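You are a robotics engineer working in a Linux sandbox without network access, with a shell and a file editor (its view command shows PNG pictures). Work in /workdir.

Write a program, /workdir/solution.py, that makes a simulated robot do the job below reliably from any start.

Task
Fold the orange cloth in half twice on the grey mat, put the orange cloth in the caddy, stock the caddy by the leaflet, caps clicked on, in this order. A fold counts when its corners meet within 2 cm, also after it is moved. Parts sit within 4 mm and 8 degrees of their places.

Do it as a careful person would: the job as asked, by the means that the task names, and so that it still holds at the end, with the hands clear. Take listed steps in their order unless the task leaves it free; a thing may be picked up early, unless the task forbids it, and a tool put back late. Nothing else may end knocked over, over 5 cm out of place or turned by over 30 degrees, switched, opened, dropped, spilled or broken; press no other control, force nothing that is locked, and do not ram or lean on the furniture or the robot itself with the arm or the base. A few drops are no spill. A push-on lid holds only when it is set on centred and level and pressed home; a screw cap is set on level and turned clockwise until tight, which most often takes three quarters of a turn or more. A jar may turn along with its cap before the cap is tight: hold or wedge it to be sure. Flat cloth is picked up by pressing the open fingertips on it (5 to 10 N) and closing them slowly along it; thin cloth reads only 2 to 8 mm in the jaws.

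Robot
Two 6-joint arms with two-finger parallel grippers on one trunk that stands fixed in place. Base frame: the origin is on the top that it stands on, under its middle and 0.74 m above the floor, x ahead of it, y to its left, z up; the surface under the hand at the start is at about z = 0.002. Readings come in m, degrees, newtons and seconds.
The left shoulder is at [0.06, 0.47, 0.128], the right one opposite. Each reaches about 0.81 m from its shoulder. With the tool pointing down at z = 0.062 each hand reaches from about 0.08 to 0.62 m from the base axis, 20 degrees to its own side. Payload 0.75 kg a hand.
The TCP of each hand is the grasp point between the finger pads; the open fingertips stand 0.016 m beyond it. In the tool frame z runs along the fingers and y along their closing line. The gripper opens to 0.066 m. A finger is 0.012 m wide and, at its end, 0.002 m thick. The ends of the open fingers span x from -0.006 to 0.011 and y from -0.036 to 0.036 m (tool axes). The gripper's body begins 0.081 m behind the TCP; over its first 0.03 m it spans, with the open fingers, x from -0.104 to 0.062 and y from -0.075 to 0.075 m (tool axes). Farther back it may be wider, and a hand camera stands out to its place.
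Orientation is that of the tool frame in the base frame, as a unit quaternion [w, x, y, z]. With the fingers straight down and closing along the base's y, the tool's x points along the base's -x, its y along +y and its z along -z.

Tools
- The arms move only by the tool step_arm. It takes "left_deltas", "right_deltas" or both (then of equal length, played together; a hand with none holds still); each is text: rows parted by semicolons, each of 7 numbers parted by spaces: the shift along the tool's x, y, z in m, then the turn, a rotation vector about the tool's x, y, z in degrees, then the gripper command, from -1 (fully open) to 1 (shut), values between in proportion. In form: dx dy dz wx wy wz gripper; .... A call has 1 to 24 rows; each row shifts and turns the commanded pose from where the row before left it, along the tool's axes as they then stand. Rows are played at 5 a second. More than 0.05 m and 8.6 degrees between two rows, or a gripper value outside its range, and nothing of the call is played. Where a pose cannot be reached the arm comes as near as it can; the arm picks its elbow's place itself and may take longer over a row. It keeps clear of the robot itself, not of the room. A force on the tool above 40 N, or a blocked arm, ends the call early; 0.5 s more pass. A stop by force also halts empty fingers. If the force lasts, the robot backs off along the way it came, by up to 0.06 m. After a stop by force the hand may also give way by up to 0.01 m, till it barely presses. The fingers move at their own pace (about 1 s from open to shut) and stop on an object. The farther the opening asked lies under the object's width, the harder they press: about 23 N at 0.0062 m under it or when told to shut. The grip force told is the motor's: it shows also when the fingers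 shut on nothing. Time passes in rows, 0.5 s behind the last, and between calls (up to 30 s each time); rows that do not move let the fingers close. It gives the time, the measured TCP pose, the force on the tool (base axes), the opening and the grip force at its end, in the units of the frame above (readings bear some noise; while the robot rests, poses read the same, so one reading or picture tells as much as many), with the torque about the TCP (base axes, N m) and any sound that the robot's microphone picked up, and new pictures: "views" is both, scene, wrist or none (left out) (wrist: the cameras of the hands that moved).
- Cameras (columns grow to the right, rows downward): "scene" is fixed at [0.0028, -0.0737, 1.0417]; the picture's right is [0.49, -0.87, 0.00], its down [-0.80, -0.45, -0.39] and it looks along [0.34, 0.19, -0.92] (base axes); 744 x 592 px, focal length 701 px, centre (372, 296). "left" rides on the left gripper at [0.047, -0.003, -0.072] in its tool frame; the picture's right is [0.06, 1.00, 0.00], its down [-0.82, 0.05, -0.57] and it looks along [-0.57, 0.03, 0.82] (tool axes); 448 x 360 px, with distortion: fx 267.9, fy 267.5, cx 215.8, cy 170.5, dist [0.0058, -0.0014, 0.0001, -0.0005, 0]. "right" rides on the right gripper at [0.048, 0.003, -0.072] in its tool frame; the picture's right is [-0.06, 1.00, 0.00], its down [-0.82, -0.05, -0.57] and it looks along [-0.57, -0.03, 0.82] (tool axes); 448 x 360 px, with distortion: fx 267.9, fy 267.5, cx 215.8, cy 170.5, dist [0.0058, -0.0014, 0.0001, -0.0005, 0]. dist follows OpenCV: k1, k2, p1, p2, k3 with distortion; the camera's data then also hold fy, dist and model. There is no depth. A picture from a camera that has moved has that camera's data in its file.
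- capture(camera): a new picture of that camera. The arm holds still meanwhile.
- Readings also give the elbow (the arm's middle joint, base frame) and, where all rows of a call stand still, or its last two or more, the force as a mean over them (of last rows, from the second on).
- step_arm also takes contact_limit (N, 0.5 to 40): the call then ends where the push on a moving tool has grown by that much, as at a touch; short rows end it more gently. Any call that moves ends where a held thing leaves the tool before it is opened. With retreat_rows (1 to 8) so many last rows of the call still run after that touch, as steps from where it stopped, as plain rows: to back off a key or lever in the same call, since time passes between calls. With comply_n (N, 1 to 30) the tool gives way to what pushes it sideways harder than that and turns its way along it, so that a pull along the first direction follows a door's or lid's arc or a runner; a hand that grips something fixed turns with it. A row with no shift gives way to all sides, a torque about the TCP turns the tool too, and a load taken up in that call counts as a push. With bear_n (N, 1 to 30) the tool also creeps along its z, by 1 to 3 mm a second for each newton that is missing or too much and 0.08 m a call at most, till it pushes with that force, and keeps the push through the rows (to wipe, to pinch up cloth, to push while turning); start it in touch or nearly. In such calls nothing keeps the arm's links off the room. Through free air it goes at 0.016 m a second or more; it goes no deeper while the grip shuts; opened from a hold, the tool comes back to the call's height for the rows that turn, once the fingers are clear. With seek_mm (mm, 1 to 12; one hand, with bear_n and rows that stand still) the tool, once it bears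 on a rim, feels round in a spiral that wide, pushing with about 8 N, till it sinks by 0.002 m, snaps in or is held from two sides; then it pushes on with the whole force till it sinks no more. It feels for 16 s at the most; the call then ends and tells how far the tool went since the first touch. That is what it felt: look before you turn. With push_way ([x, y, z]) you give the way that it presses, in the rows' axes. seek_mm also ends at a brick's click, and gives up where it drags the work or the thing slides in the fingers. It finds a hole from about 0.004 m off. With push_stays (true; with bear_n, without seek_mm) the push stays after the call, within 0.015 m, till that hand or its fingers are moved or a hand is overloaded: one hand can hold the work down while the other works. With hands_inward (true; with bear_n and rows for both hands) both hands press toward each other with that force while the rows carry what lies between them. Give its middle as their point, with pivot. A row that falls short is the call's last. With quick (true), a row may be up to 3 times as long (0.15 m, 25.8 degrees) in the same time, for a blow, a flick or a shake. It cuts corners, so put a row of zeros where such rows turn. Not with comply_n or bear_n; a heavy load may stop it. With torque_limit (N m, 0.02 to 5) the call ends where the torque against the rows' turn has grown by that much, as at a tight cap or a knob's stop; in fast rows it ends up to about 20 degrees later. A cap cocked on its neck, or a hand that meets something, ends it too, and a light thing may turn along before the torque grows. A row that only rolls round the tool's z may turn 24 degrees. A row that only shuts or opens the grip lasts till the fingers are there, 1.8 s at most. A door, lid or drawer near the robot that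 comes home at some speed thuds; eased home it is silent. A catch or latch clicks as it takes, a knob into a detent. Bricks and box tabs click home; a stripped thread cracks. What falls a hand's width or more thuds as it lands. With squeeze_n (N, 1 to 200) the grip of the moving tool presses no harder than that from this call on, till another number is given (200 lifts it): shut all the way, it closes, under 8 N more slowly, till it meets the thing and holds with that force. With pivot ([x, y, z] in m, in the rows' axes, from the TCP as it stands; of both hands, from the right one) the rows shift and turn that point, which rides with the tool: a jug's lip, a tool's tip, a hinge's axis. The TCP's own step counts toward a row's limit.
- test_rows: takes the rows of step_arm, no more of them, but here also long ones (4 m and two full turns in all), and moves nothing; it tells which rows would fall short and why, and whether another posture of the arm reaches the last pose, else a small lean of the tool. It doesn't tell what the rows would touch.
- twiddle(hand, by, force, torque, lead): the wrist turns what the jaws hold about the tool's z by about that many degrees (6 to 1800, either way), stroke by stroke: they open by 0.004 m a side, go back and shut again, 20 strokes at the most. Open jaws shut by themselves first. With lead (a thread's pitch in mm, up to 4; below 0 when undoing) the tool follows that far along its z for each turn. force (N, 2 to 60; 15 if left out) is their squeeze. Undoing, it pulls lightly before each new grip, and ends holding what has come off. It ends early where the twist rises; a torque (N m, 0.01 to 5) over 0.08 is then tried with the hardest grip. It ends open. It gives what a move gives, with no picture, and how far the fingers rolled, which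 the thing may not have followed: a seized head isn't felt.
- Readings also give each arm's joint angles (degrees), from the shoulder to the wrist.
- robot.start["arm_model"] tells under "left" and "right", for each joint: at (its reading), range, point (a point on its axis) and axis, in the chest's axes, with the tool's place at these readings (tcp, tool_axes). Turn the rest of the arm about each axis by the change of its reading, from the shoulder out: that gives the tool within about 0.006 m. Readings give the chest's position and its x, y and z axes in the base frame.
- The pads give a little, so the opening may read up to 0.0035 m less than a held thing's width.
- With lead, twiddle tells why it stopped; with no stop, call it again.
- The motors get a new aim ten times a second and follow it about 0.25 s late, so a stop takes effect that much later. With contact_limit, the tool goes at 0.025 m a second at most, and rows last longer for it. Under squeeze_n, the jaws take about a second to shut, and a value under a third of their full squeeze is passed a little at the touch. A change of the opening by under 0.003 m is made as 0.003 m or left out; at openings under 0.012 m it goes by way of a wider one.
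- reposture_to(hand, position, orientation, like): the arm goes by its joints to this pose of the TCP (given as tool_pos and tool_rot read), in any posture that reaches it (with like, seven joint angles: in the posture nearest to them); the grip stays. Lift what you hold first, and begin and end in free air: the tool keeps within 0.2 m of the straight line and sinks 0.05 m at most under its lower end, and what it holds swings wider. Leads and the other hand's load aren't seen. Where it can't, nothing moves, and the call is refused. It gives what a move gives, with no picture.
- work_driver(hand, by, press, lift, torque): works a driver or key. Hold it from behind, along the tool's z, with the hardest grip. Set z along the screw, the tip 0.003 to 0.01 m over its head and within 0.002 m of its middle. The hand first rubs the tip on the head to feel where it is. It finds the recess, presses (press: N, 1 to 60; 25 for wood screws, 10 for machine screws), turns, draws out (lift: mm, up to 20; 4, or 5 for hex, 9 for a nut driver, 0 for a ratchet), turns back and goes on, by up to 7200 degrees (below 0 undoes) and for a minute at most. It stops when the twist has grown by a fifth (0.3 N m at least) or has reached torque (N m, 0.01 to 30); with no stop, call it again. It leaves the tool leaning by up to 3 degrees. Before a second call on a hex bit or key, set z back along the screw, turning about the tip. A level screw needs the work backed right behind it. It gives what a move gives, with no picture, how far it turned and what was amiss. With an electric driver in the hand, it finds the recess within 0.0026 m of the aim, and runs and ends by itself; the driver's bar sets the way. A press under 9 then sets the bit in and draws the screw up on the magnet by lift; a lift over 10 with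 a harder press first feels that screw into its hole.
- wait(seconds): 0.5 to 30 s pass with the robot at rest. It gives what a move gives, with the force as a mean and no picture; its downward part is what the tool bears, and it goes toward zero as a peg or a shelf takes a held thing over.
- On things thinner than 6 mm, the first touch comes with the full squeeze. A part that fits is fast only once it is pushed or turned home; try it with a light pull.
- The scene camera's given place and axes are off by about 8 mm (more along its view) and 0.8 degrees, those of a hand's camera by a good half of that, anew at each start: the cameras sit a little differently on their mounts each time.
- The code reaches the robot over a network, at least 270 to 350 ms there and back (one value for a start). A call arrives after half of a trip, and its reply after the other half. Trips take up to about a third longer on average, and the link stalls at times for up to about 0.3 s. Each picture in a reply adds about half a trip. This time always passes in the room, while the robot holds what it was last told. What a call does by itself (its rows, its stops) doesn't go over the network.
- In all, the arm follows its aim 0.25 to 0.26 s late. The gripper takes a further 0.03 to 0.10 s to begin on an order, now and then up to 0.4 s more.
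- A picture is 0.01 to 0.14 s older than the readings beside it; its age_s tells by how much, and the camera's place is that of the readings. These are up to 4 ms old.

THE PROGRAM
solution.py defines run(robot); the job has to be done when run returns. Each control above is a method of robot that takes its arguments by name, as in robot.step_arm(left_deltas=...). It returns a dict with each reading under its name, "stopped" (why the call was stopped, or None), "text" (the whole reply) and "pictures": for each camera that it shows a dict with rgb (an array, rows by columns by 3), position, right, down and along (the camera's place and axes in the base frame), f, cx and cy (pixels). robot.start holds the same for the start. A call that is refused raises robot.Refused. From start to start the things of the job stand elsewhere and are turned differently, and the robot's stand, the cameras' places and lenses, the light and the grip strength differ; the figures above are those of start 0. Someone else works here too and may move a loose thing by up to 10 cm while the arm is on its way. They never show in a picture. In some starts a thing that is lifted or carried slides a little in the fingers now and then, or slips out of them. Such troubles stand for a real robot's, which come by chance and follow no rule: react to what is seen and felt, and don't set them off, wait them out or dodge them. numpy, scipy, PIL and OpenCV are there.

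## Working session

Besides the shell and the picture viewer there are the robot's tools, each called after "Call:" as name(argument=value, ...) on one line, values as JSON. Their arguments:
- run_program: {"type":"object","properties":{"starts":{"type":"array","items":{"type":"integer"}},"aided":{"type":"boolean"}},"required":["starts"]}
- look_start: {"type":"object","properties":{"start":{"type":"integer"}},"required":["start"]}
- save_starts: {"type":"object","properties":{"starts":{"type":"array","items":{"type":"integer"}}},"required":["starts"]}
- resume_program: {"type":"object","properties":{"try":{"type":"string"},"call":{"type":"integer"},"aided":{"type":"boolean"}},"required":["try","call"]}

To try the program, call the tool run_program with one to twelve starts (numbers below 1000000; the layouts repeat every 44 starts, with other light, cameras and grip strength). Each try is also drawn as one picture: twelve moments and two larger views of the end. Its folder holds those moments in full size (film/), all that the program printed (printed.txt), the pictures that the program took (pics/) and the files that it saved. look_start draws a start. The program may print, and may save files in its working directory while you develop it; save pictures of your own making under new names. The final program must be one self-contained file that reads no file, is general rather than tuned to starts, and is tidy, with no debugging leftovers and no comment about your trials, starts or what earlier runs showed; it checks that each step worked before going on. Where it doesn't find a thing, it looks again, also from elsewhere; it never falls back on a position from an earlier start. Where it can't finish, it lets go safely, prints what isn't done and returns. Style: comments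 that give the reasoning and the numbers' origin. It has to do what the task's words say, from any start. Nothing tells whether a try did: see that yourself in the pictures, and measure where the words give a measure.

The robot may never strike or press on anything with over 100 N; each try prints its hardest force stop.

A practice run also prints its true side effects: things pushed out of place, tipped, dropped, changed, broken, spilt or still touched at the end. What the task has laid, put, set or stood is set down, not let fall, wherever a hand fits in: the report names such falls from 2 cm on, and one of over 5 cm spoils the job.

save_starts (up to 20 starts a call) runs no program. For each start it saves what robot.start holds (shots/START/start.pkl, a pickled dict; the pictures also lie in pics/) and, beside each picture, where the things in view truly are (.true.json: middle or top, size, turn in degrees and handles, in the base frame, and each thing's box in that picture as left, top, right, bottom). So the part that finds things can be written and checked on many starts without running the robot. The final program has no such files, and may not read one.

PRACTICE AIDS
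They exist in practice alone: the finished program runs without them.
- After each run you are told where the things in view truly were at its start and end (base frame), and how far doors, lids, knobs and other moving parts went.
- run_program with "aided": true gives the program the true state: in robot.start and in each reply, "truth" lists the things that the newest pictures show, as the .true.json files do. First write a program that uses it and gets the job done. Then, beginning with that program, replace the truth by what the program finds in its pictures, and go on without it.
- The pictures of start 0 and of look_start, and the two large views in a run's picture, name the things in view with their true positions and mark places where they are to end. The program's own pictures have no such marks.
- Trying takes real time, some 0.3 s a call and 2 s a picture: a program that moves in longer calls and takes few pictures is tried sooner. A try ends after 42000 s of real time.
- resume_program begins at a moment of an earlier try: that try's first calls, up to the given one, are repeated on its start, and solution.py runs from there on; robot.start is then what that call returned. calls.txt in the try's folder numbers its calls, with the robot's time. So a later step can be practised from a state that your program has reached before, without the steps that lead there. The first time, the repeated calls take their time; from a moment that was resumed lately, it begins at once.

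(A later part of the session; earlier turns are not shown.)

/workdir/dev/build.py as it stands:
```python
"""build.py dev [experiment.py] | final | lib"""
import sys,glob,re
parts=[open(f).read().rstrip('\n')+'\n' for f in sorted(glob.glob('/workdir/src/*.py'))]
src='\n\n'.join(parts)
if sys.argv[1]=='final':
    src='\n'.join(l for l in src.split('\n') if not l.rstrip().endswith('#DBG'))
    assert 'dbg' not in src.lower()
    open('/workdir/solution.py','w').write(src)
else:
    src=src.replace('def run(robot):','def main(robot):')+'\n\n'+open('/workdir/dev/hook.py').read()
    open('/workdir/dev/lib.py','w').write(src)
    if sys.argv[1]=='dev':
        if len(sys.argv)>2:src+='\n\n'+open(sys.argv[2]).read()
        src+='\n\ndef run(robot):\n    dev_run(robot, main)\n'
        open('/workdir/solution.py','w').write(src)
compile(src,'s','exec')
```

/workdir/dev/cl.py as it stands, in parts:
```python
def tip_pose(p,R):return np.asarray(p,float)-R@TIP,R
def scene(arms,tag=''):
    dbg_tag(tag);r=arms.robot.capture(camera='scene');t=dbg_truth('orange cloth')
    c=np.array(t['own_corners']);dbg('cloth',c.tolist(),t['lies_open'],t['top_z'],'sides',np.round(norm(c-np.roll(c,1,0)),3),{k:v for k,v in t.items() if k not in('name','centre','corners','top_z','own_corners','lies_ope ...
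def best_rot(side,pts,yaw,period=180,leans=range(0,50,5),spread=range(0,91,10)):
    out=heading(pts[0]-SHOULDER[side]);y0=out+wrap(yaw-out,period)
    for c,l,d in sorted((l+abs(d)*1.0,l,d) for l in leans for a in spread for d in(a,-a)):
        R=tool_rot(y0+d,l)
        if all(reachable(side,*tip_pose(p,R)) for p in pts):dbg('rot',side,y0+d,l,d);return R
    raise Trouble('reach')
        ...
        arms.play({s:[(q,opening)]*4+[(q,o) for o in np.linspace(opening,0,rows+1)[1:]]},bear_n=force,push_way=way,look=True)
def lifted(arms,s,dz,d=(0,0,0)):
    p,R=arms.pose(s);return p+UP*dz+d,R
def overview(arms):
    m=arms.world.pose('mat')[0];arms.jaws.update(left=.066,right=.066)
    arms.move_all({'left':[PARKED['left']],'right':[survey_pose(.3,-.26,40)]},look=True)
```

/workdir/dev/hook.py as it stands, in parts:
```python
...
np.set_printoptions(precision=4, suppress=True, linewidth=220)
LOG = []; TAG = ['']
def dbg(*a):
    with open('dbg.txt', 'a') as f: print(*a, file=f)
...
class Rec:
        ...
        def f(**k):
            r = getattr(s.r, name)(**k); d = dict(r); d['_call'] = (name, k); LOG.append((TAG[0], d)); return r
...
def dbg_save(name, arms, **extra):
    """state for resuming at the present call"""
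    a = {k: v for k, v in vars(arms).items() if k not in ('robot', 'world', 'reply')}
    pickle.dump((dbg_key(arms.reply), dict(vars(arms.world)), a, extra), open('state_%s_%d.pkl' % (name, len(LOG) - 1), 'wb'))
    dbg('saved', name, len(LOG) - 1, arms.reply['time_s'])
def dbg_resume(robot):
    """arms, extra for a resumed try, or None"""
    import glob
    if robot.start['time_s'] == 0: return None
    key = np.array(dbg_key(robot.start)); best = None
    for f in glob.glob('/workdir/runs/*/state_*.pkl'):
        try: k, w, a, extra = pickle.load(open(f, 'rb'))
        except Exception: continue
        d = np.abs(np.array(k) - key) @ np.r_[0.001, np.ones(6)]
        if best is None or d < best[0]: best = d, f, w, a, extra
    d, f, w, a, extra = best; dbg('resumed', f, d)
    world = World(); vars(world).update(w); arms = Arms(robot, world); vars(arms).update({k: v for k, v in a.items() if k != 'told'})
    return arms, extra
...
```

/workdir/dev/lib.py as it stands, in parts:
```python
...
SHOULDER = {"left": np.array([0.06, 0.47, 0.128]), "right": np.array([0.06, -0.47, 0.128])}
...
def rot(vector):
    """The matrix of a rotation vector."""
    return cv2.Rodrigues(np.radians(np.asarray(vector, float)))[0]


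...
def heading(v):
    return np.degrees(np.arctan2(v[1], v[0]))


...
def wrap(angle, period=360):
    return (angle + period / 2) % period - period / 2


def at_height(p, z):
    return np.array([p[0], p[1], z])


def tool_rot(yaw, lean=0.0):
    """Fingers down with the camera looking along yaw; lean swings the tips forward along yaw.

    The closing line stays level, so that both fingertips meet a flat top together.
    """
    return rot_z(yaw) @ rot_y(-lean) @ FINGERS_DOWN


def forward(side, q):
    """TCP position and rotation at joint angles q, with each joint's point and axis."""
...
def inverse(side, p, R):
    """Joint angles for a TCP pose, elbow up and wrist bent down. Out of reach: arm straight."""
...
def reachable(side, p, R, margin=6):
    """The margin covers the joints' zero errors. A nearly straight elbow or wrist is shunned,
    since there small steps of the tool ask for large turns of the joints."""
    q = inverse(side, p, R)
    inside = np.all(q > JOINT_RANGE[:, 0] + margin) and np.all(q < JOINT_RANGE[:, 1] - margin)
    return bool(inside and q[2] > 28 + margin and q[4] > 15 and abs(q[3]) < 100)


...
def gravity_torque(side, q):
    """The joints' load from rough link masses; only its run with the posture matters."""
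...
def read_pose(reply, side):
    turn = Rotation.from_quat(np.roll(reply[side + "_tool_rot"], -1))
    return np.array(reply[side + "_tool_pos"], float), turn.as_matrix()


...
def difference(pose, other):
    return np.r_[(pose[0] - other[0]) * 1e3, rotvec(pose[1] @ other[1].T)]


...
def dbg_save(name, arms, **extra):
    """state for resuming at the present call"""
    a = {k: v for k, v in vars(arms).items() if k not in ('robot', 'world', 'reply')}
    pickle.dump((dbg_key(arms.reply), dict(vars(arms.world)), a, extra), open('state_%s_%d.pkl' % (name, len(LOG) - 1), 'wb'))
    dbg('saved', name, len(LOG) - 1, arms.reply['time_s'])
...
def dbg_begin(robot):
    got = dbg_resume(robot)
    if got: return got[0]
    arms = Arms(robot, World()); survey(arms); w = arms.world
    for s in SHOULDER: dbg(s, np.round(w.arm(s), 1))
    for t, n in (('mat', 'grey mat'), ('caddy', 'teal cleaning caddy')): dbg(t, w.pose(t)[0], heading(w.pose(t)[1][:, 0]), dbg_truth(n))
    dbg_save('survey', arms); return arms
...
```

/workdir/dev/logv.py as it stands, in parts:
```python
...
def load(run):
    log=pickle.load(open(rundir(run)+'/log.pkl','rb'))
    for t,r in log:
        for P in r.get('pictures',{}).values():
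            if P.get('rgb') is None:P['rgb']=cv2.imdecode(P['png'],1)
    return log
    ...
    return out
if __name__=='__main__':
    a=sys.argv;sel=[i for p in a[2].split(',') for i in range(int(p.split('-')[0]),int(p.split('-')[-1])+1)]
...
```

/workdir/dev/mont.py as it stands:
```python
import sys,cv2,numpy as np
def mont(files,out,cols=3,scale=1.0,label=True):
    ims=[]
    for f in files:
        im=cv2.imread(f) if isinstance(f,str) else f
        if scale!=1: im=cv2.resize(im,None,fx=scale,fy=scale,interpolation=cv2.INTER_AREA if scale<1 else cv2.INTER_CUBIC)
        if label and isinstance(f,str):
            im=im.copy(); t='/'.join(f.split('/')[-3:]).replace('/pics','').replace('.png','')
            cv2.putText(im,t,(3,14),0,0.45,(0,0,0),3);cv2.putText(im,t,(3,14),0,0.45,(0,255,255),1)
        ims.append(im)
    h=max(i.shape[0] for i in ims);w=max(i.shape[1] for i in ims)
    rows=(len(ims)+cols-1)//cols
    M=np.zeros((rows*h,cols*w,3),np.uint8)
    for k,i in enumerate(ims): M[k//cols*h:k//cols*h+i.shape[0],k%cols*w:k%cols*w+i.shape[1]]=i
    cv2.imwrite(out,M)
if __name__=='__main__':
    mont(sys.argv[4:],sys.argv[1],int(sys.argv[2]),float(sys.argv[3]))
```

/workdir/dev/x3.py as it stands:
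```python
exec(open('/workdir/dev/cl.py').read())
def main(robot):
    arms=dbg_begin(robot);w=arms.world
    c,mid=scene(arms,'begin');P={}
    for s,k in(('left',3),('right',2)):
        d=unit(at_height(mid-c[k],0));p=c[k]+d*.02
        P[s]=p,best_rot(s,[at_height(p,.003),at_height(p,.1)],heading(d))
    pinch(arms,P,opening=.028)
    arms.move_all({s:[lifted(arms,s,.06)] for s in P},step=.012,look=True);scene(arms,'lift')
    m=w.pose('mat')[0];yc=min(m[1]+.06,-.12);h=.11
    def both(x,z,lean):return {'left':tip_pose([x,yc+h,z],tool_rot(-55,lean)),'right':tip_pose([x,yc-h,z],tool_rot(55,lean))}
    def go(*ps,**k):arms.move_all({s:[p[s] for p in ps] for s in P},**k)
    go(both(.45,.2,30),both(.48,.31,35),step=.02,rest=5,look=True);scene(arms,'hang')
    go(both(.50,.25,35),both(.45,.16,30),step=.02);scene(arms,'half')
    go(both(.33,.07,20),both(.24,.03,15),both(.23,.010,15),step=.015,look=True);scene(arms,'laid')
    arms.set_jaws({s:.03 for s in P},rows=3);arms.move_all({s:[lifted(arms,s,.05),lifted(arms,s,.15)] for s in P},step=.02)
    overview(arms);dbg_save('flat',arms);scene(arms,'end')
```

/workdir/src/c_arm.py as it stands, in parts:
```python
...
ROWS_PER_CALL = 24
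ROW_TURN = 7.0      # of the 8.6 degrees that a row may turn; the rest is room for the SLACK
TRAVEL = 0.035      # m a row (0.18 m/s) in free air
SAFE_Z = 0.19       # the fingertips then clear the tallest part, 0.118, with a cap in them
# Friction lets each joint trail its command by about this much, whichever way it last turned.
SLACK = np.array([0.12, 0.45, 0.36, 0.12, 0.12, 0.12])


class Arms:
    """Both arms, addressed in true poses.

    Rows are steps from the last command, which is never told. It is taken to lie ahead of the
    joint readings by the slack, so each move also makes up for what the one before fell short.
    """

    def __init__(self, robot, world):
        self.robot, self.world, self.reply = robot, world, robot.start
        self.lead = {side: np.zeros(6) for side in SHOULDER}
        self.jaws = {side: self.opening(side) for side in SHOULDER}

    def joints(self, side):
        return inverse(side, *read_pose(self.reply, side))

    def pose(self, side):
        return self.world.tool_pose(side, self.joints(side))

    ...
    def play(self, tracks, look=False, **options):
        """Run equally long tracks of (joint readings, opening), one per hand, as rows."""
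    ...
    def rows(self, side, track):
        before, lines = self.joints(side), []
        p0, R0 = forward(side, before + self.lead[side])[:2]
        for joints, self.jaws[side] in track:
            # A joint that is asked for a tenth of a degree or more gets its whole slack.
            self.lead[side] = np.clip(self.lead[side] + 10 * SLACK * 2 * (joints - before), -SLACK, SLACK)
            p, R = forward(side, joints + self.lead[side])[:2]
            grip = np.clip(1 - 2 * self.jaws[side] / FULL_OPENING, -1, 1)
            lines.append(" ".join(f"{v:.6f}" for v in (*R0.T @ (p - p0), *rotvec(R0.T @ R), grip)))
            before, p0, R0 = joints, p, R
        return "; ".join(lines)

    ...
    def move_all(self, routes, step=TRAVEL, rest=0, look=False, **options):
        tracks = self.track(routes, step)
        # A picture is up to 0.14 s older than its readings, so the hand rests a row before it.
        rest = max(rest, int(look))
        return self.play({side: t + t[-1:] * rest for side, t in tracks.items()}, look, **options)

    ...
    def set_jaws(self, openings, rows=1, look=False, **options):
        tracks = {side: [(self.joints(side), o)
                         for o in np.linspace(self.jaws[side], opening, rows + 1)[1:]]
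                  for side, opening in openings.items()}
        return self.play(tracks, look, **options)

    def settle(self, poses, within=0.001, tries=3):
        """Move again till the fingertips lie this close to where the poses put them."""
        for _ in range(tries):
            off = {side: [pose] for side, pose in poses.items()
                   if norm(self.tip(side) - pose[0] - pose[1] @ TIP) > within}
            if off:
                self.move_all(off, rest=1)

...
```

View /workdir/dev/v/a.png

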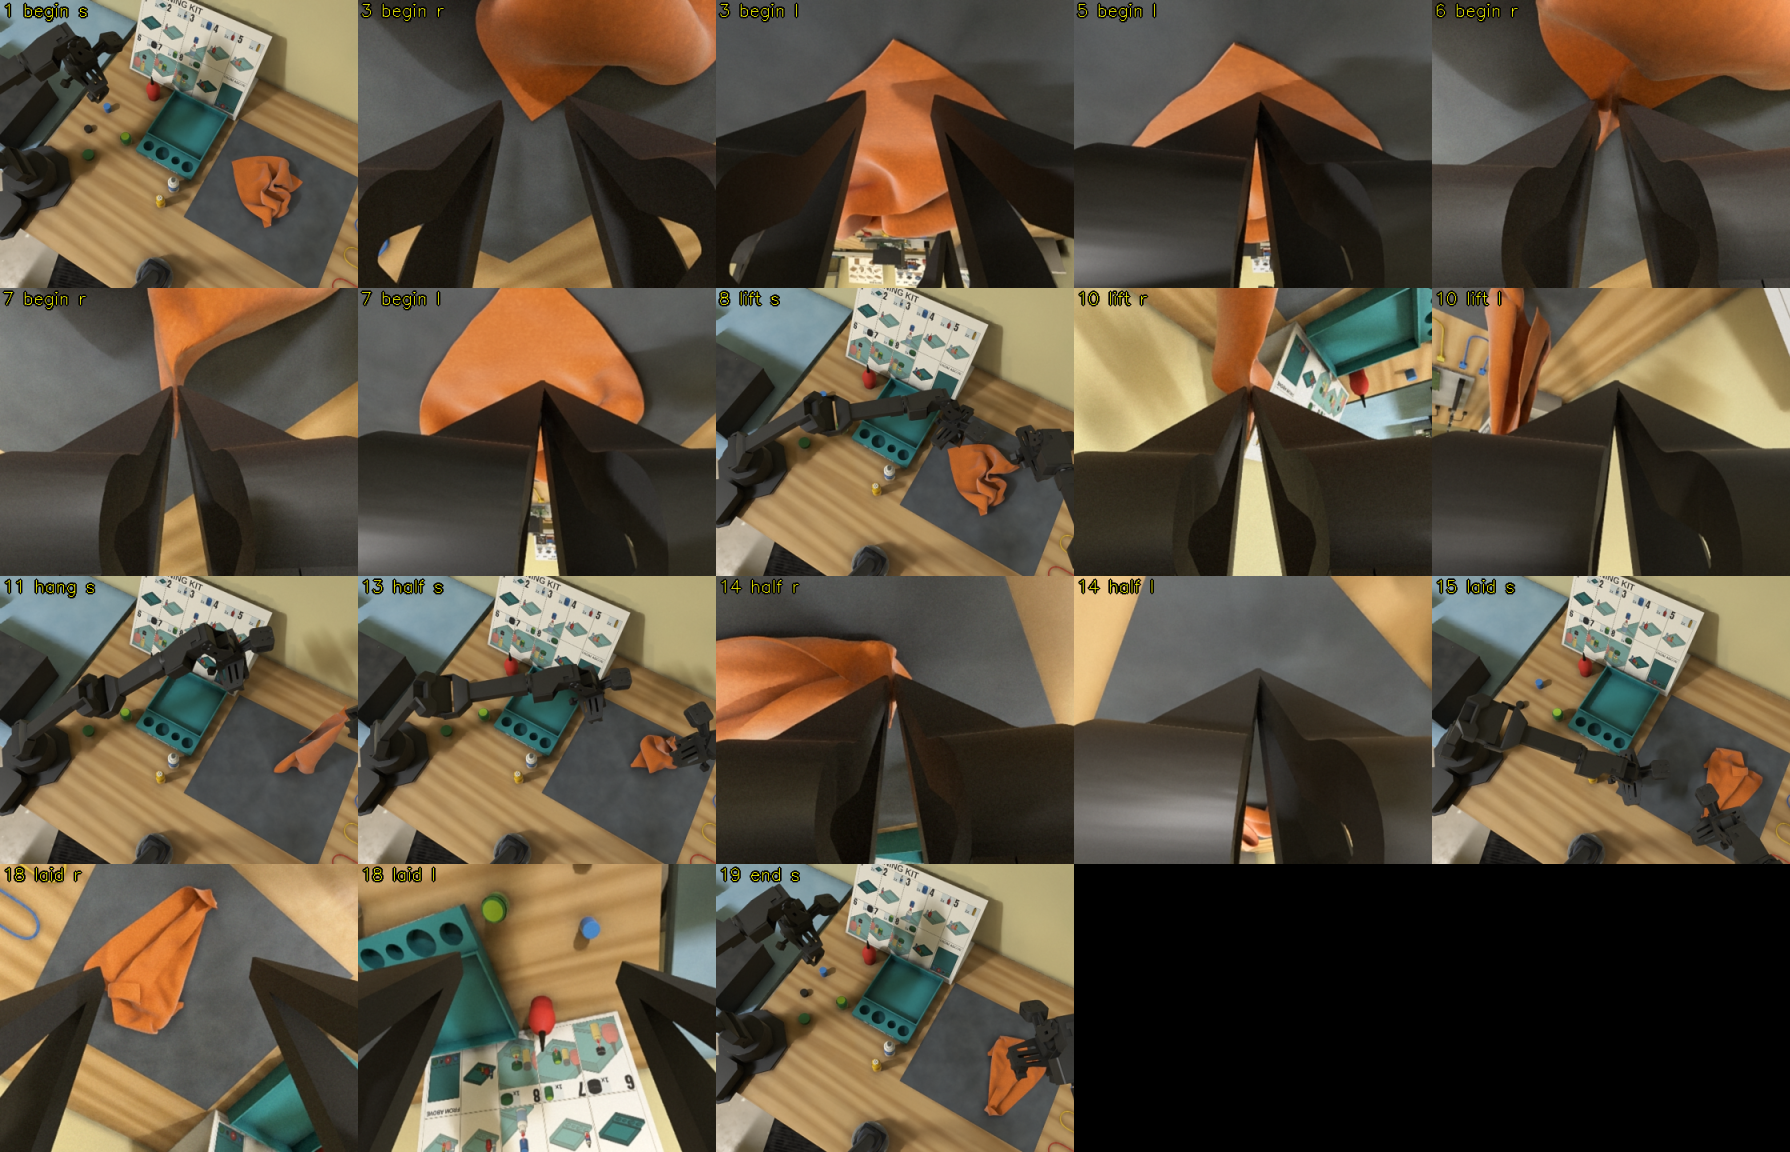

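```bash
cd /workdir/dev; cat > fr3.py <<'E'
from replay import *
log=load('006_start0')[:24]+load('008_start0')[1:]
for s in ('left',):
    p,R=read_pose(log[0][1],s)
    for i,(t,r) in enumerate(log[1:],1):
        k=r['_call'][1]
        if s+'_deltas' not in k:continue
        for row in k[s+'_deltas'].split(';'):
            v=np.array(row.split(),float);p=p+R@v[:3];R=R@rot(v[3:6])
        q=inverse(s,*read_pose(r,s));print(i-23,np.round(q,1),'cmd-q',np.round(inverse(s,p,R)-q,2),'cart',np.round(difference((p,R),read_pose(r,s)),1),r[s+'_joint angles'])
E
python fr3.py | tail -22
```

```text
-17 [-19.3 -26.2 108.3   8.9  90.3 131.1] cmd-q [ 0.13 -0.38  0.09  0.15 -0.04  0.47] cart [-0.7  1.4  1.2  0.1 -0.3 -0.3] [19.1, -26.2, 0.0, 108.4, -8.8, 90.2, -131.2]
-16 [-22.9   2.1  80.4  11.3  96.   98.4] cmd-q [-0.43  0.33 -0.59  0.69  0.14 -0.28] cart [ 1.8 -1.3  1.4  0.6 -0.4 -0. ] [22.9, 2.1, 0.0, 80.5, -11.4, 96.0, -98.5]
-7 [-37.6  16.2  77.3  -0.2  83.7 112.5] cmd-q [-0.05  0.39 -0.64 -0.04 -0.06  0.1 ] cart [ 2.1 -2.2  0.4 -0.2 -0.2 -0.1] [37.6, 16.3, 0.0, 77.3, 0.2, 83.7, -112.6]
-6 [-51.3  10.2  88.4   8.2  91.3  33.5] cmd-q [-0.08 -1.05  0.3   0.11  0.11  0.05] cart [-1.7  1.8  5.6 -0.4 -0.5 -0.1] [51.3, 10.2, 0.0, 88.4, -8.2, 91.4, -33.6]
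-5 [-63.5  -4.9 105.5   0.   77.1 -48.2] cmd-q [ 0.01 -0.73  0.18 -0.35 -0.09 -0.01] cart [-1.5  0.5  3.4 -0.7  0.   0.1] [63.4, -4.9, 0.0, 105.5, 0.0, 77.0, 48.0]
-4 [ -66.4   16.5   77.    -0.1   83.5 -115.9] cmd-q [ 0.03  0.39 -0.71 -0.26  0.27 -0.18] cart [ 0.2 -2.2  0.7 -0.2  0.2  0.2] [66.3, 16.5, 0.0, 77.1, 0.1, 83.4, 115.8]
-3 [-49.8   0.7 100.4  -9.1  64.6  35.4] cmd-q [ 0.32 -0.93  0.32 -0.4  -0.22  0.63] cart [-0.   1.7  5.1 -0.8 -0.4 -0.2] [49.8, 0.7, 0.0, 100.5, 9.1, 64.6, -35.5]
-2 [-111.3  -33.8  134.8   28.7   63.8  -72.2] cmd-q [ 0.24 -0.1   0.14 -0.38 -0.14  0.06] cart [ 0.1  0.7 -0.9  0.1  0.4  0.2] [111.2, -33.8, 0.0, 134.9, -28.6, 63.6, 72.1]
-1 [-57.6 -55.6 146.2   0.6  51.2  -2.6] cmd-q [-0.42  0.33 -0.04  0.21 -0.15 -0.67] cart [-0.4 -1.2 -0.6  0.   0.2  0.1] [57.6, -55.5, 0.0, 146.2, -0.5, 51.2, 2.6]
0 [-25.2 -18.7 101.5  -0.8  94.1  -5.8] cmd-q [-0.51  0.64 -0.87  0.58  0.19 -0.77] cart [ 2.9 -1.8  1.6  0.5 -0.3  0.3] [25.2, -18.7, 0.0, 101.7, 0.9, 94.1, 5.8]
2 [-50.3  52.7  31.1 -19.3  79.2  50.6] cmd-q [ 0.08  0.22 -0.86 -0.47 -0.26  0.61] cart [ 1.5 -2.7  3.8 -1.  -0.5 -0.4] [50.4, 52.8, 0.0, 30.9, 19.2, 79.3, -50.7]
3 [-50.4  52.5  46.5 -21.8  64.6  57. ] cmd-q [-0.01 -1.21  0.03 -0.34 -0.19  0.2 ] cart [ 0.7 -2.5 13.7 -1.3 -0.7 -0.1] [50.4, 52.6, 0.0, 46.5, 21.8, 64.6, -57.0]
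4 [-50.4  52.   48.3 -21.9  62.4  57.7] cmd-q [-0.1  -2.1   1.   -0.55 -0.97  0.39] cart [-0.1 -3.1 18.4 -1.9 -1.1  0. ] [50.4, 52.0, 0.0, 48.3, 21.9, 62.3, -57.7]
5 [-50.4  52.1  50.  -23.4  58.4  59.6] cmd-q [-0.08 -2.19 -0.77  0.88  3.04 -1.47] cart [-2.8  2.5 25.1  0.3  0.1 -0.1] [50.4, 52.1, 0.0, 50.1, 23.3, 58.2, -59.5]
7 [-50.3  50.9  42.9 -21.5  67.   55.4] cmd-q [-0.19 -2.05 -3.77  0.71  4.44 -1.7 ] cart [-2.6  0.2 41.2 -0.8 -0.8 -0.3] [50.3, 50.9, 0.0, 43.0, 21.5, 66.9, -55.5]
9 [-48.8  40.   18.6  -4.6  83.1   4.1] cmd-q [-0.24  0.93 -7.41  0.44  5.87 -0.23] cart [-2.6  1.2 34.5 -0.1 -0.8 -0.2] [48.8, 40.3, 0.0, 18.2, 4.5, 83.3, -4.0]
10 [-48.9  42.7  15.   -4.1  84.4   4. ] cmd-q [-0.68 -0.26 -3.83  0.8   4.44 -0.34] cart [-4.4 -2.  27.2  0.7 -0.2 -0.2] [48.9, 44.0, 0.0, 12.4, 4.2, 85.8, -3.9]
12 [-52.1  36.2  51.5  -1.6  60.    2. ] cmd-q [-0.18 -0.74 -5.33  0.08  5.42  0.2 ] cart [-3.9  1.7 35.7 -0.4 -0.6 -0.5] [52.1, 36.2, 0.0, 51.6, 1.6, 59.9, -2.1]
14 [-73.6  29.4  86.9   6.9  45.5 -23.3] cmd-q [-0.17 -1.8  -0.85 -1.25  4.1   1.12] cart [-5.4  5.2 16.9  1.3  1.  -0.3] [73.6, 29.5, 0.0, 86.8, -6.9, 45.6, 23.3]
16 [-73.6  29.6  86.9   6.4  45.7 -23.1] cmd-q [-0.2  -2.03 -0.88 -0.76  3.91  0.86] cart [-4.2  4.2 19.6  0.9  0.5 -0.3] [73.6, 29.6, 0.0, 86.8, -6.5, 45.8, 23.1]
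17 [-73.5  22.6  70.    5.3  70.  -20.4] cmd-q [ 0.03 -0.74 -6.08 -0.99  5.99  1.13] cart [-2.8  0.4 38.5 -0.9  0.4 -0.6] [73.5, 22.6, 0.0, 69.9, -5.2, 70.1, 20.3]
18 [-23.6 -18.5 101.3  -2.1  94.1  -4.6] cmd-q [-1.15  1.3  -7.8   1.42  6.28 -0.87] cart [ 1.1 -1.  34.2  1.2 -0.7 -0.2] [23.6, -18.5, 0.0, 101.3, 2.0, 94.1, 4.5]
```

```bash
cd /workdir/dev; cat > fr3.py <<'E'
from replay import *
def seqs(log):
  out={}
  for s in SHOULDER:
    p,R=read_pose(log[0][1],s);seq=[]
    for i,(t,r) in enumerate(log[1:],1):
        k=r['_call'][1]
        if s+'_deltas' not in k:continue
        if 'bear_n' in k or r['stopped'] or (t=='press' and r[s+'_tool_pos'][2]<.03):break
        C=[inverse(s,p,R)]
        for row in k[s+'_deltas'].split(';'):
            v=np.array(row.split(),float);p=p+R@v[:3];R=R@rot(v[3:6]);C.append(inverse(s,p,R))
        seq.append((np.array(C),inverse(s,*read_pose(r,s))))
    out[s]=seq
  return out
if __name__=='__main__':
  data=[(s,q) for log in (load('006_start0'),load('006_start1'),load('006_start14'),load('006_start0')[:24]+load('008_start0')[1:]) for s,q in seqs(log).items()]
  ims=[]
  for j in range(6):
    im=np.full((400,500,3),255,np.uint8);cv2.line(im,(0,200),(500,200),(200,200,200));cv2.line(im,(100,0),(100,400),(200,200,200))
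    for s,seq in data:
        for C,q in seq:
            d=np.diff(C[:,j]);run=0
            for x in d[::-1]:
                if run*x<0:break
                run+=x
            if abs(run)<(1.5 if j in(1,2) else .7):continue
            tau=gravity_torque(s,q)[j]
            cv2.circle(im,(int(100+tau*[50,50,80,300,300,300][j]),int(200-(C[-1,j]-q[j])*80)),2,(0,0,255) if run>0 else (255,0,0),-1)
    cv2.putText(im,str(j),(3,20),0,.7,(0,0,0));cv2.rectangle(im,(0,0),(499,399),(0,0,0));ims.append(im)
  mont(ims,'/workdir/dev/v/a.png',3,1)
E
python fr3.py
```

```text
(no output)
```

View /workdir/dev/v/a.png

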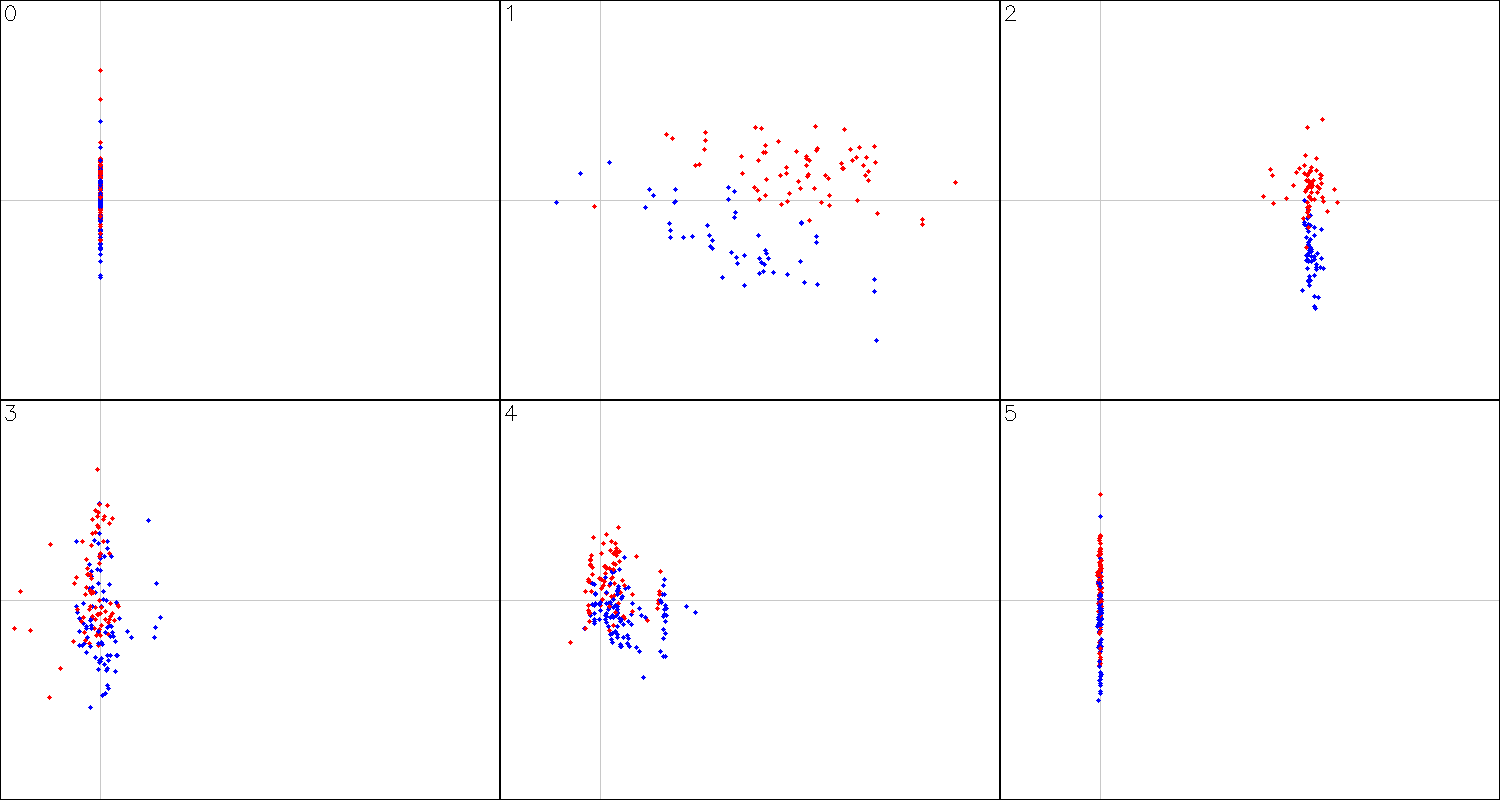

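```bash
cd /workdir; python - <<'E'
s=open('src/c_arm.py').read()
s=s.replace('''# Friction lets each joint trail its command by about this much, whichever way it last turned.
SLACK = np.array([0.12, 0.45, 0.36, 0.12, 0.12, 0.12])
''','''

def trailing(side, joints, way):
    """How far each joint's command lies ahead of its reading; way (-1 to 1) is how it last turned.

    Measured in free air: the friction has a fixed part and one that grows with the load, and the
    shoulder also droops under the load.
    """
    load = gravity_torque(side, joints)
    friction = np.array([0.12, 0.15, 0.1, 0.12, 0.12, 0.12]) + np.array([0, 0.1, 0.07, 0, 0, 0]) * np.abs(load)
    return way * friction - np.array([0, 0.17, 0, 0, 0, 0]) * load
''').replace("the rest is room for the SLACK","the rest is room for the trailing").replace("joint readings by the slack,","joint readings by the trailing,")
s=s.replace("self.lead = {side","self.way = {side")
s=s.replace("before + self.lead[side])","before + trailing(side, before, self.way[side]))")
s=s.replace('''            # A joint that is asked for a tenth of a degree or more gets its whole slack.
            self.lead[side] = np.clip(self.lead[side] + 10 * SLACK * 2 * (joints - before), -SLACK, SLACK)
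            p, R = forward(side, joints + self.lead[side])[:2]
''','''            # A joint that is asked for a tenth of a degree or more counts as turning that way.
            self.way[side] = np.clip(self.way[side] + 20 * (joints - before), -1, 1)
            p, R = forward(side, joints + trailing(side, joints, self.way[side]))[:2]
''')
s=s.replace("ROW_TURN = 7.0 ","ROW_TURN = 6.0 ").replace("TRAVEL = 0.035      # m a row (0.18 m/s)","TRAVEL = 0.03       # m a row (0.15 m/s)")
open('src/c_arm.py','w').write(s)
s=open('dev/cl.py').read()
a=s.index('def best_rot');b=s.index('def lifted')
s=s[:a]+'''def best_rot(side,pts,yaw,period=180,turn_cost=.5):
    out=heading(pts[0]-SHOULDER[side]);y0=out+wrap(yaw-out,period);best=(1e9,)
    for l in range(0,50,5):
        for d in range(-90,91,10):
            R=tool_rot(y0+d,l);ps=[tip_pose(p,R) for p in pts]
            if all(reachable(side,*p) for p in ps):
                best=min(best,(l+abs(d)*turn_cost+2*max(0,60-min(inverse(side,*p)[2] for p in ps)),l,d))
    dbg('rot',side,y0,best);return tool_rot(y0+best[2],best[1])
def low(R):return .0051*np.sqrt(1-min(1,R[2,2]**2))
def pinch(arms,poses,opening=.03,force=5,z=.007):
    """poses: side->(xy,R)"""
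    up=lambda h:{s:tip_pose(at_height(p,h+low(R)),R) for s,(p,R) in poses.items()}
    for s in poses:arms.jaws[s]=opening
    arms.move_all({s:[p] for s,p in up(.08).items()})
    arms.move_all({s:[p] for s,p in up(.035).items()},step=.02,rest=1,look=True)
    arms.move_all({s:[p] for s,p in up(.015).items()},step=.01,rest=1)
    arms.settle(up(.013),.002,2)
    arms.move_all({s:[p] for s,p in up(z).items()},step=.01,rest=1)
    for s in poses:
        way=(-arms.pose(s)[1][2]).round(4).tolist()
        arms.play({s:[(arms.joints(s),opening)]*6},bear_n=force,push_way=way)
        q=arms.joints(s);steps=list(np.arange(opening-.005,.0119,-.005))+[0]
        if not arms.play({s:[(q,o) for o in steps]},bear_n=force,push_way=way,look=True):arms.set_jaws({s:0},look=True)
'''+s[b:]
open('dev/cl.py','w').write(s)
E
sed -i "s/k != 'told'/k not in ('told', 'lead')/" dev/hook.py; python dev/build.py dev dev/x3.py
```

```text
(no output)
```

Call:
resume_program(try="006_start0", call=23, aided=true)

```text
start 0: the program ran to its end; ended at 144 s after 23 calls; force stops 0; side effects: none; picture: runs/009_start0/film.png
truly, at the start (base frame, m): orange cloth middle [0.381, -0.173, 0.019], its own corners [[0.276, -0.209, 0.003], [0.348, -0.218, 0.003], [0.462, -0.253, 0.005], [0.412, -0.032, 0.004]], 42% lying open; grey mat top [0.375, -0.195, 0.002], turned -90.0 degrees; caddy top [0.446, 0.15, 0.004], turned -90.0 degrees; white spray bottle middle [0.246, 0.084, 0.048], turned -31.0 degrees; red air blower middle [0.496, 0.309, 0.059], turned -15.0 degrees; yellow swab tube middle [0.184, 0.092, 0.039], turned -4.0 degrees; green putty pot middle [0.306, 0.296, 0.022], turned 154.0 degrees; blue bottle cap middle [0.372, 0.416, 0.015], turned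 -125.0 degrees; black tube cap middle [0.277, 0.429, 0.009], turned 158.0 degrees; green pot lid middle [0.203, 0.375, 0.008], turned 68.0 degrees; teal cleaning caddy middle [0.415, 0.15, 0.017], turned -90.0 degrees; leaflet middle [0.644, 0.235, 0.133], turned -90.0 degrees
truly, at the end (base frame, m): orange cloth middle [0.336, -0.149, 0.005], its own corners [[0.476, -0.02, 0.003], [0.457, -0.275, 0.008], [0.266, -0.255, 0.009], [0.244, -0.008, 0.01]], 83% lying open; grey mat top [0.375, -0.195, 0.002], turned -90.0 degrees; caddy top [0.446, 0.15, 0.004], turned -90.0 degrees; white spray bottle middle [0.246, 0.084, 0.048], turned -31.0 degrees; red air blower middle [0.496, 0.309, 0.059], turned -15.0 degrees; yellow swab tube middle [0.184, 0.092, 0.039], turned -4.0 degrees; green putty pot middle [0.306, 0.296, 0.022], turned 154.0 degrees; blue bottle cap middle [0.372, 0.416, 0.015], turned -125.0 degrees; black tube cap middle [0.277, 0.429, 0.009], turned 158.0 degrees; green pot lid middle [0.203, 0.375, 0.008], turned 68.0 degrees; teal cleaning caddy middle [0.415, 0.15, 0.017], turned -90.0 degrees; yellow data lead middle [0.33, -0.503, 0.002]; red data lead middle [0.233, -0.503, 0.002]; blue data lead middle [0.427, -0.503, 0.002]; leaflet middle [0.644, 0.235, 0.133], turned -90.0 degrees
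```

```bash
cd /workdir; cut -c1-220 runs/009_start0/dbg.txt; python dev/logv.py 009_start0 1-40 6 0.65
```

```text
resumed /workdir/runs/006_start0/state_survey_23.pkl 0.0010000000000000009
## begin
cloth [[0.276, -0.209, 0.003], [0.348, -0.218, 0.003], [0.462, -0.253, 0.005], [0.412, -0.032, 0.004]] 0.42 0.055 sides [0.223 0.073 0.119 0.227] {}
rot left -102.39966642630975 (np.float64(41.92605917083273), 35, 10)
rot right -44.64413016937811 (0.0, 0, 0)
  2   78 l n16 [ 0.4125 -0.0491  0.0825] e [ 4.7  2.2 -0.3  1.   0.   0.1] F [-5.9, 7.3, -0.7] op 0.0279 0.1  
  2   78 r n16 [ 0.4482 -0.2385  0.0818] e [ 0.3  0.5  1.8 -0.2 -0.3  0. ] F [-4.5, -2.5, -0.7] op 0.0279 0.0  
  3   79 l n4 [ 0.4095 -0.0537  0.0401] e [ 1.8 -2.   2.1 -0.5 -0.3 -0.1] F [2.2, -0.8, 1.8] op 0.0279 0.0  
  3   79 r n4 [ 0.4488 -0.2393  0.0369] e [ 1.  -0.3  1.9  0.  -0.1  0.1] F [0.0, 0.4, 2.1] op 0.0279 0.0  
  4   81 l n4 [ 0.4077 -0.0516  0.0176] e [-0.  -0.1 -0.3  0.1  0.1  0.4] F [0.3, -1.3, 2.8] op 0.0279 0.0  
  4   81 r n4 [ 0.4483 -0.2385  0.0154] e [ 0.6  0.3  0.4  0.3  0.1 -0.4] F [0.5, 0.2, 2.3] op 0.0279 0.1  
  5   82 r n2 [ 0.4474 -0.2386  0.0123] e [-0.3  0.4 -0.7 -0.1 -0.   0.2] F [-0.2, 1.0, 1.9] op 0.0279 0.0  
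  6   84 l n2 [ 0.4068 -0.0521  0.0105] e [-0.9 -0.5  0.5 -0.1 -0.2 -0.1] F [1.1, -2.2, 2.2] op 0.0279 0.2  
  6   84 r n2 [ 0.4482 -0.239   0.0073] e [ 0.5 -0.1  0.3 -0.   0.1  0.1] F [0.9, 0.5, 2.1] op 0.0279 0.1  
  7   86 l n6 [ 0.4079 -0.0541  0.0086] e [ 1.1 -1.8 -2.  -0.8 -0.   0.1] F [-1.6, 2.7, 8.5] op 0.0279 0.1 {'bear_n': 5, 'push_way': [0.5742, -0.0028, 0.8187]} 
  8   92 l n4 [ 0.4094 -0.054   0.0086] e [ 1.5  0.1 -0.1 -0.2 -0.1  0. ] F [-3.2, 3.0, 6.5] op 0.0027 4.8 {'bear_n': 5, 'push_way': [0.5742, -0.0028, 0.8187]} 
  9   94 r n6 [ 0.4478 -0.2395  0.0037] e [ 0.9  0.8 -1.7  0.1 -0.3  0.1] F [-3.7, -1.8, 10.7] op 0.0275 0.1 {'bear_n': 5, 'push_way': [-0.0013, 0.0056, 1.0]} 
 10  101 r n4 [ 0.4489 -0.239   0.0036] e [ 1.   0.4 -0.1  0.2 -0.3 -0.1] F [1.4, 0.0, 7.2] op 0.0041 3.3 {'bear_n': 5, 'push_way': [-0.0013, 0.0056, 1.0]} 
 11  103 l n6 [ 0.408  -0.0512  0.0578] e [ -1.4   2.4 -10.5   1.3   0.6  -0. ] F [0.5, -1.0, -3.7] op 0.0024 4.3  
 11  103 r n6 [ 0.4477 -0.2398  0.0605] e [-1.  -0.6 -3.1 -0.5  0.8 -0. ] F [-0.1, 0.4, -2.6] op 0.0024 22.9  
## lift
cloth [[0.276, -0.209, 0.003], [0.348, -0.218, 0.003], [0.461, -0.253, 0.067], [0.41, -0.032, 0.065]] 0.36 0.071 sides [0.23  0.073 0.134 0.227] {}
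 13  110 l n24 [ 0.4538 -0.0095  0.293 ] e [-7.8 -4.8  1.9 -0.1  0.1 -0.9] F [1.2, -4.2, -1.6] op 0.0024 3.7  
 13  110 r n24 [ 0.4748 -0.2405  0.3097] e [-5.1  4.7 -0.3  0.1  0.3  0.4] F [-5.0, 0.5, -3.6] op 0.0024 23.0  
 14  111 l n5 [ 0.4581 -0.0074  0.2935] e [-3.8 -2.8  2.3 -0.5 -0.4 -0.3] F [-3.8, 2.0, -3.5] op 0.0024 4.4  
 14  111 r n5 [ 0.4792 -0.2422  0.3106] e [-0.8  2.9  0.6  0.2 -0.1  0.7] F [-4.6, 2.2, -3.9] op 0.0024 22.9  
## hang
cloth [[0.457, -0.028, 0.03], [0.508, -0.251, 0.066], [0.49, -0.233, 0.327], [0.451, 0.009, 0.277]] 0.08 0.327 sides [0.25  0.232 0.262 0.25 ] {}
 16  115 l n10 [ 0.4602 -0.0197  0.1613] e [10.1  5.5  1.3 -0.  -0.1  0.7] F [8.3, -9.8, 1.7] op 0.0024 4.4  
 16  115 r n10 [ 0.4558 -0.2533  0.1598] e [ 5.7 -7.9 -0.2 -0.2 -0.2 -1.2] F [5.5, 1.4, 0.5] op 0.0024 22.9  
## half
cloth [[0.471, -0.032, 0.003], [0.475, -0.248, 0.003], [0.468, -0.243, 0.174], [0.46, -0.012, 0.169]] 0.23 0.18 sides [0.168 0.216 0.171 0.231] {}
 18  120 l n21 [ 0.2337 -0.0252  0.0139] e [ 3.5  0.2  3.9 -0.4 -0.6  0.6] F [1.1, -0.6, 5.7] op 0.0027 4.7  
 18  120 r n21 [ 0.2327 -0.2461  0.01  ] e [ 2.5 -0.9 -0.1  0.4 -0.8 -0.1] F [0.8, 0.1, 3.4] op 0.0024 23.0  
## laid
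cloth [[0.476, -0.02, 0.003], [0.457, -0.275, 0.008], [0.246, -0.233, 0.02], [0.229, -0.007, 0.009]] 0.83 0.02 sides [0.247 0.256 0.215 0.227] {}
 20  137 l n3 [ 0.2287 -0.0224  0.0074] e [-4.8  2.5 -6.5  1.   0.5 -0.5] F [-0.5, 2.7, 1.1] op 0.0303 0.1  
 20  137 r n3 [ 0.2302 -0.2483  0.008 ] e [-2.4 -2.  -2.  -0.8  0.5  0.1] F [-2.2, -1.5, 0.3] op 0.0303 0.0  
 21  139 l n8 [ 0.2288 -0.0214  0.1557] e [ 0.1  1.  -1.7  0.3  0.1  0.3] F [0.8, -1.0, -3.3] op 0.0303 0.0  
 21  139 r n8 [ 0.2305 -0.2486  0.1555] e [ 0.1 -0.3 -2.5 -0.  -0.4  0.1] F [1.0, -0.1, -3.1] op 0.0303 0.0  
 22  143 l n15 [0.2994 0.3605 0.2488] e [ 1.7 -0.  -5.2 -0.8  0.6 -0.2] F [1.1, -0.7, -3.3] op 0.066 0.0  
 22  143 r n15 [ 0.2961 -0.2637  0.2573] e [ 0.5 -0.2  2.5  0.5  0.3  0. ] F [-3.6, -2.8, -3.4] op 0.066 0.1  
saved flat 22 143.2
## end
cloth [[0.476, -0.02, 0.003], [0.457, -0.275, 0.008], [0.266, -0.255, 0.009], [0.244, -0.008, 0.01]] 0.83 0.02 sides [0.232 0.256 0.192 0.248] {}
18
```

View /workdir/dev/v/a.png

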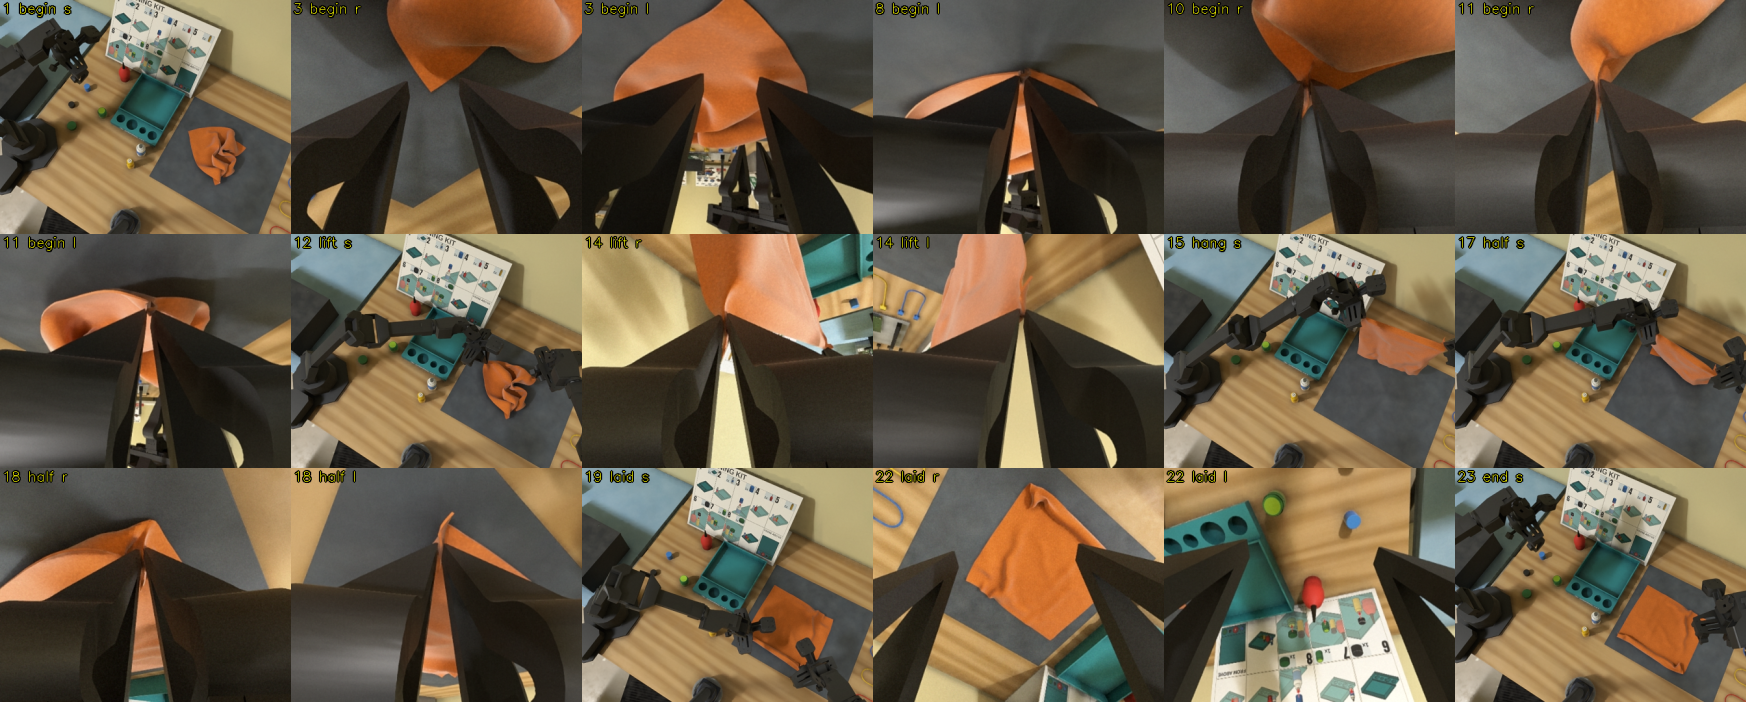

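```bash
cd /workdir; grep -n "^2[0-3] \|^4[3-6] " runs/009_start0/calls.txt; head -3 runs/009_start0/calls.txt; cat > dev/x4.py <<'E'
exec(open('/workdir/dev/cl.py').read())
def main(robot):
    arms=dbg_begin(robot);w=arms.world
    c,mid=scene(arms,'begin');P={}
    P={'left':(c[0]+[-.012,-.010,0],tool_rot(-88,38)),'right':(c[1]+[-.012,.012,0],tool_rot(88,10))}
    pinch(arms,P,opening=.02)
    end={'left':np.array([.235,-.022,0]),'right':np.array([.228,-.265,0])}
    arms.move_all({s:[lifted(arms,s,.02)] for s in P},step=.006,look=True);scene(arms,'lift')
    def arc(ts):return {s:[tip_pose(at_height(P[s][0]+(end[s]-P[s][0])*(1-np.cos(t))/2,.012+.085*np.sin(t)),P[s][1]) for t in np.radians(ts)] for s in P}
    arms.move_all(arc([30,50,70,90]),step=.015,look=True);scene(arms,'top')
    arms.move_all(arc([110,130,150,165]),step=.015,look=True);scene(arms,'down')
    arms.move_all(arc([180]),step=.01,look=True);scene(arms,'down2')
    arms.set_jaws({s:.025 for s in P},rows=1,look=True);arms.move_all({s:[lifted(arms,s,.03)] for s in P},step=.01,look=True)
    arms.move_all({s:[lifted(arms,s,.1)] for s in P},step=.02)
    overview(arms);dbg_save('fold1',arms);scene(arms,'end')
E
python dev/build.py dev dev/x4.py
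```

```text
20:20 66.2 s step_arm
21:21 69.0 s step_arm
22:22 70.9 s step_arm
23:23 73.3 s step_arm
43:43 137.0 s step_arm
44:44 139.4 s step_arm
45:45 143.2 s step_arm
46:46 143.8 s capture
1 1.4 s step_arm
2 3.8 s step_arm
3 6.3 s step_arm
```

```bash
cd /workdir; python - <<'E'
s=open('dev/hook.py').read()
s=s.replace("LOG = []; TAG = ['']","LOG = []; TAG = ['']; OFF = [0]")
s=s.replace("(name, len(LOG) - 1), 'wb'))\n    dbg('saved', name, len(LOG) - 1,","(name, OFF[0] + len(LOG) - 1), 'wb'))\n    dbg('saved', name, OFF[0] + len(LOG) - 1,")
s=s.replace("dbg('resumed', f, d)","dbg('resumed', f, d); OFF[0] = int(f[:-4].split('_')[-1])")
open('dev/hook.py','w').write(s)
E
mv runs/009_start0/state_flat_22.pkl runs/009_start0/state_flat_45.pkl; rm -f runs/008*/state*; python dev/build.py dev dev/x4.py
```

```text
(no output)
```

Call:
resume_program(try="009_start0", call=45, aided=true)

```text
start 0: the program ran to its end; ended at 189 s after 23 calls; force stops 1, the hardest at 47 N; side effects: none; picture: runs/010_start0/film.png
truly, at the start (base frame, m): orange cloth middle [0.381, -0.173, 0.019], its own corners [[0.276, -0.209, 0.003], [0.348, -0.218, 0.003], [0.462, -0.253, 0.005], [0.412, -0.032, 0.004]], 42% lying open; grey mat top [0.375, -0.195, 0.002], turned -90.0 degrees; caddy top [0.446, 0.15, 0.004], turned -90.0 degrees; white spray bottle middle [0.246, 0.084, 0.048], turned -31.0 degrees; red air blower middle [0.496, 0.309, 0.059], turned -15.0 degrees; yellow swab tube middle [0.184, 0.092, 0.039], turned -4.0 degrees; green putty pot middle [0.306, 0.296, 0.022], turned 154.0 degrees; blue bottle cap middle [0.372, 0.416, 0.015], turned -125.0 degrees; black tube cap middle [0.277, 0.429, 0.009], turned 158.0 degrees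; green pot lid middle [0.203, 0.375, 0.008], turned 68.0 degrees; teal cleaning caddy middle [0.415, 0.15, 0.017], turned -90.0 degrees; leaflet middle [0.644, 0.235, 0.133], turned -90.0 degrees
truly, at the end (base frame, m): orange cloth middle [0.301, -0.136, 0.007], its own corners [[0.256, -0.006, 0.029], [0.435, -0.189, 0.007], [0.267, -0.257, 0.005], [0.248, -0.006, 0.007]], 53% lying open; grey mat top [0.375, -0.195, 0.002], turned -90.0 degrees; caddy top [0.446, 0.15, 0.004], turned -90.0 degrees; white spray bottle middle [0.247, 0.084, 0.048], turned -30.0 degrees; red air blower middle [0.496, 0.309, 0.059], turned -15.0 degrees; yellow swab tube middle [0.184, 0.092, 0.039], turned -4.0 degrees; green putty pot middle [0.306, 0.296, 0.022], turned 154.0 degrees; blue bottle cap middle [0.372, 0.416, 0.015], turned -125.0 degrees; black tube cap middle [0.277, 0.429, 0.009], turned 158.0 degrees; green pot lid middle [0.203, 0.375, 0.008], turned 68.0 degrees; teal cleaning caddy middle [0.415, 0.15, 0.017], turned -90.0 degrees; yellow data lead middle [0.33, -0.503, 0.002]; red data lead middle [0.233, -0.503, 0.002]; blue data lead middle [0.427, -0.503, 0.002]; leaflet middle [0.644, 0.235, 0.133], turned -90.0 degrees
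```

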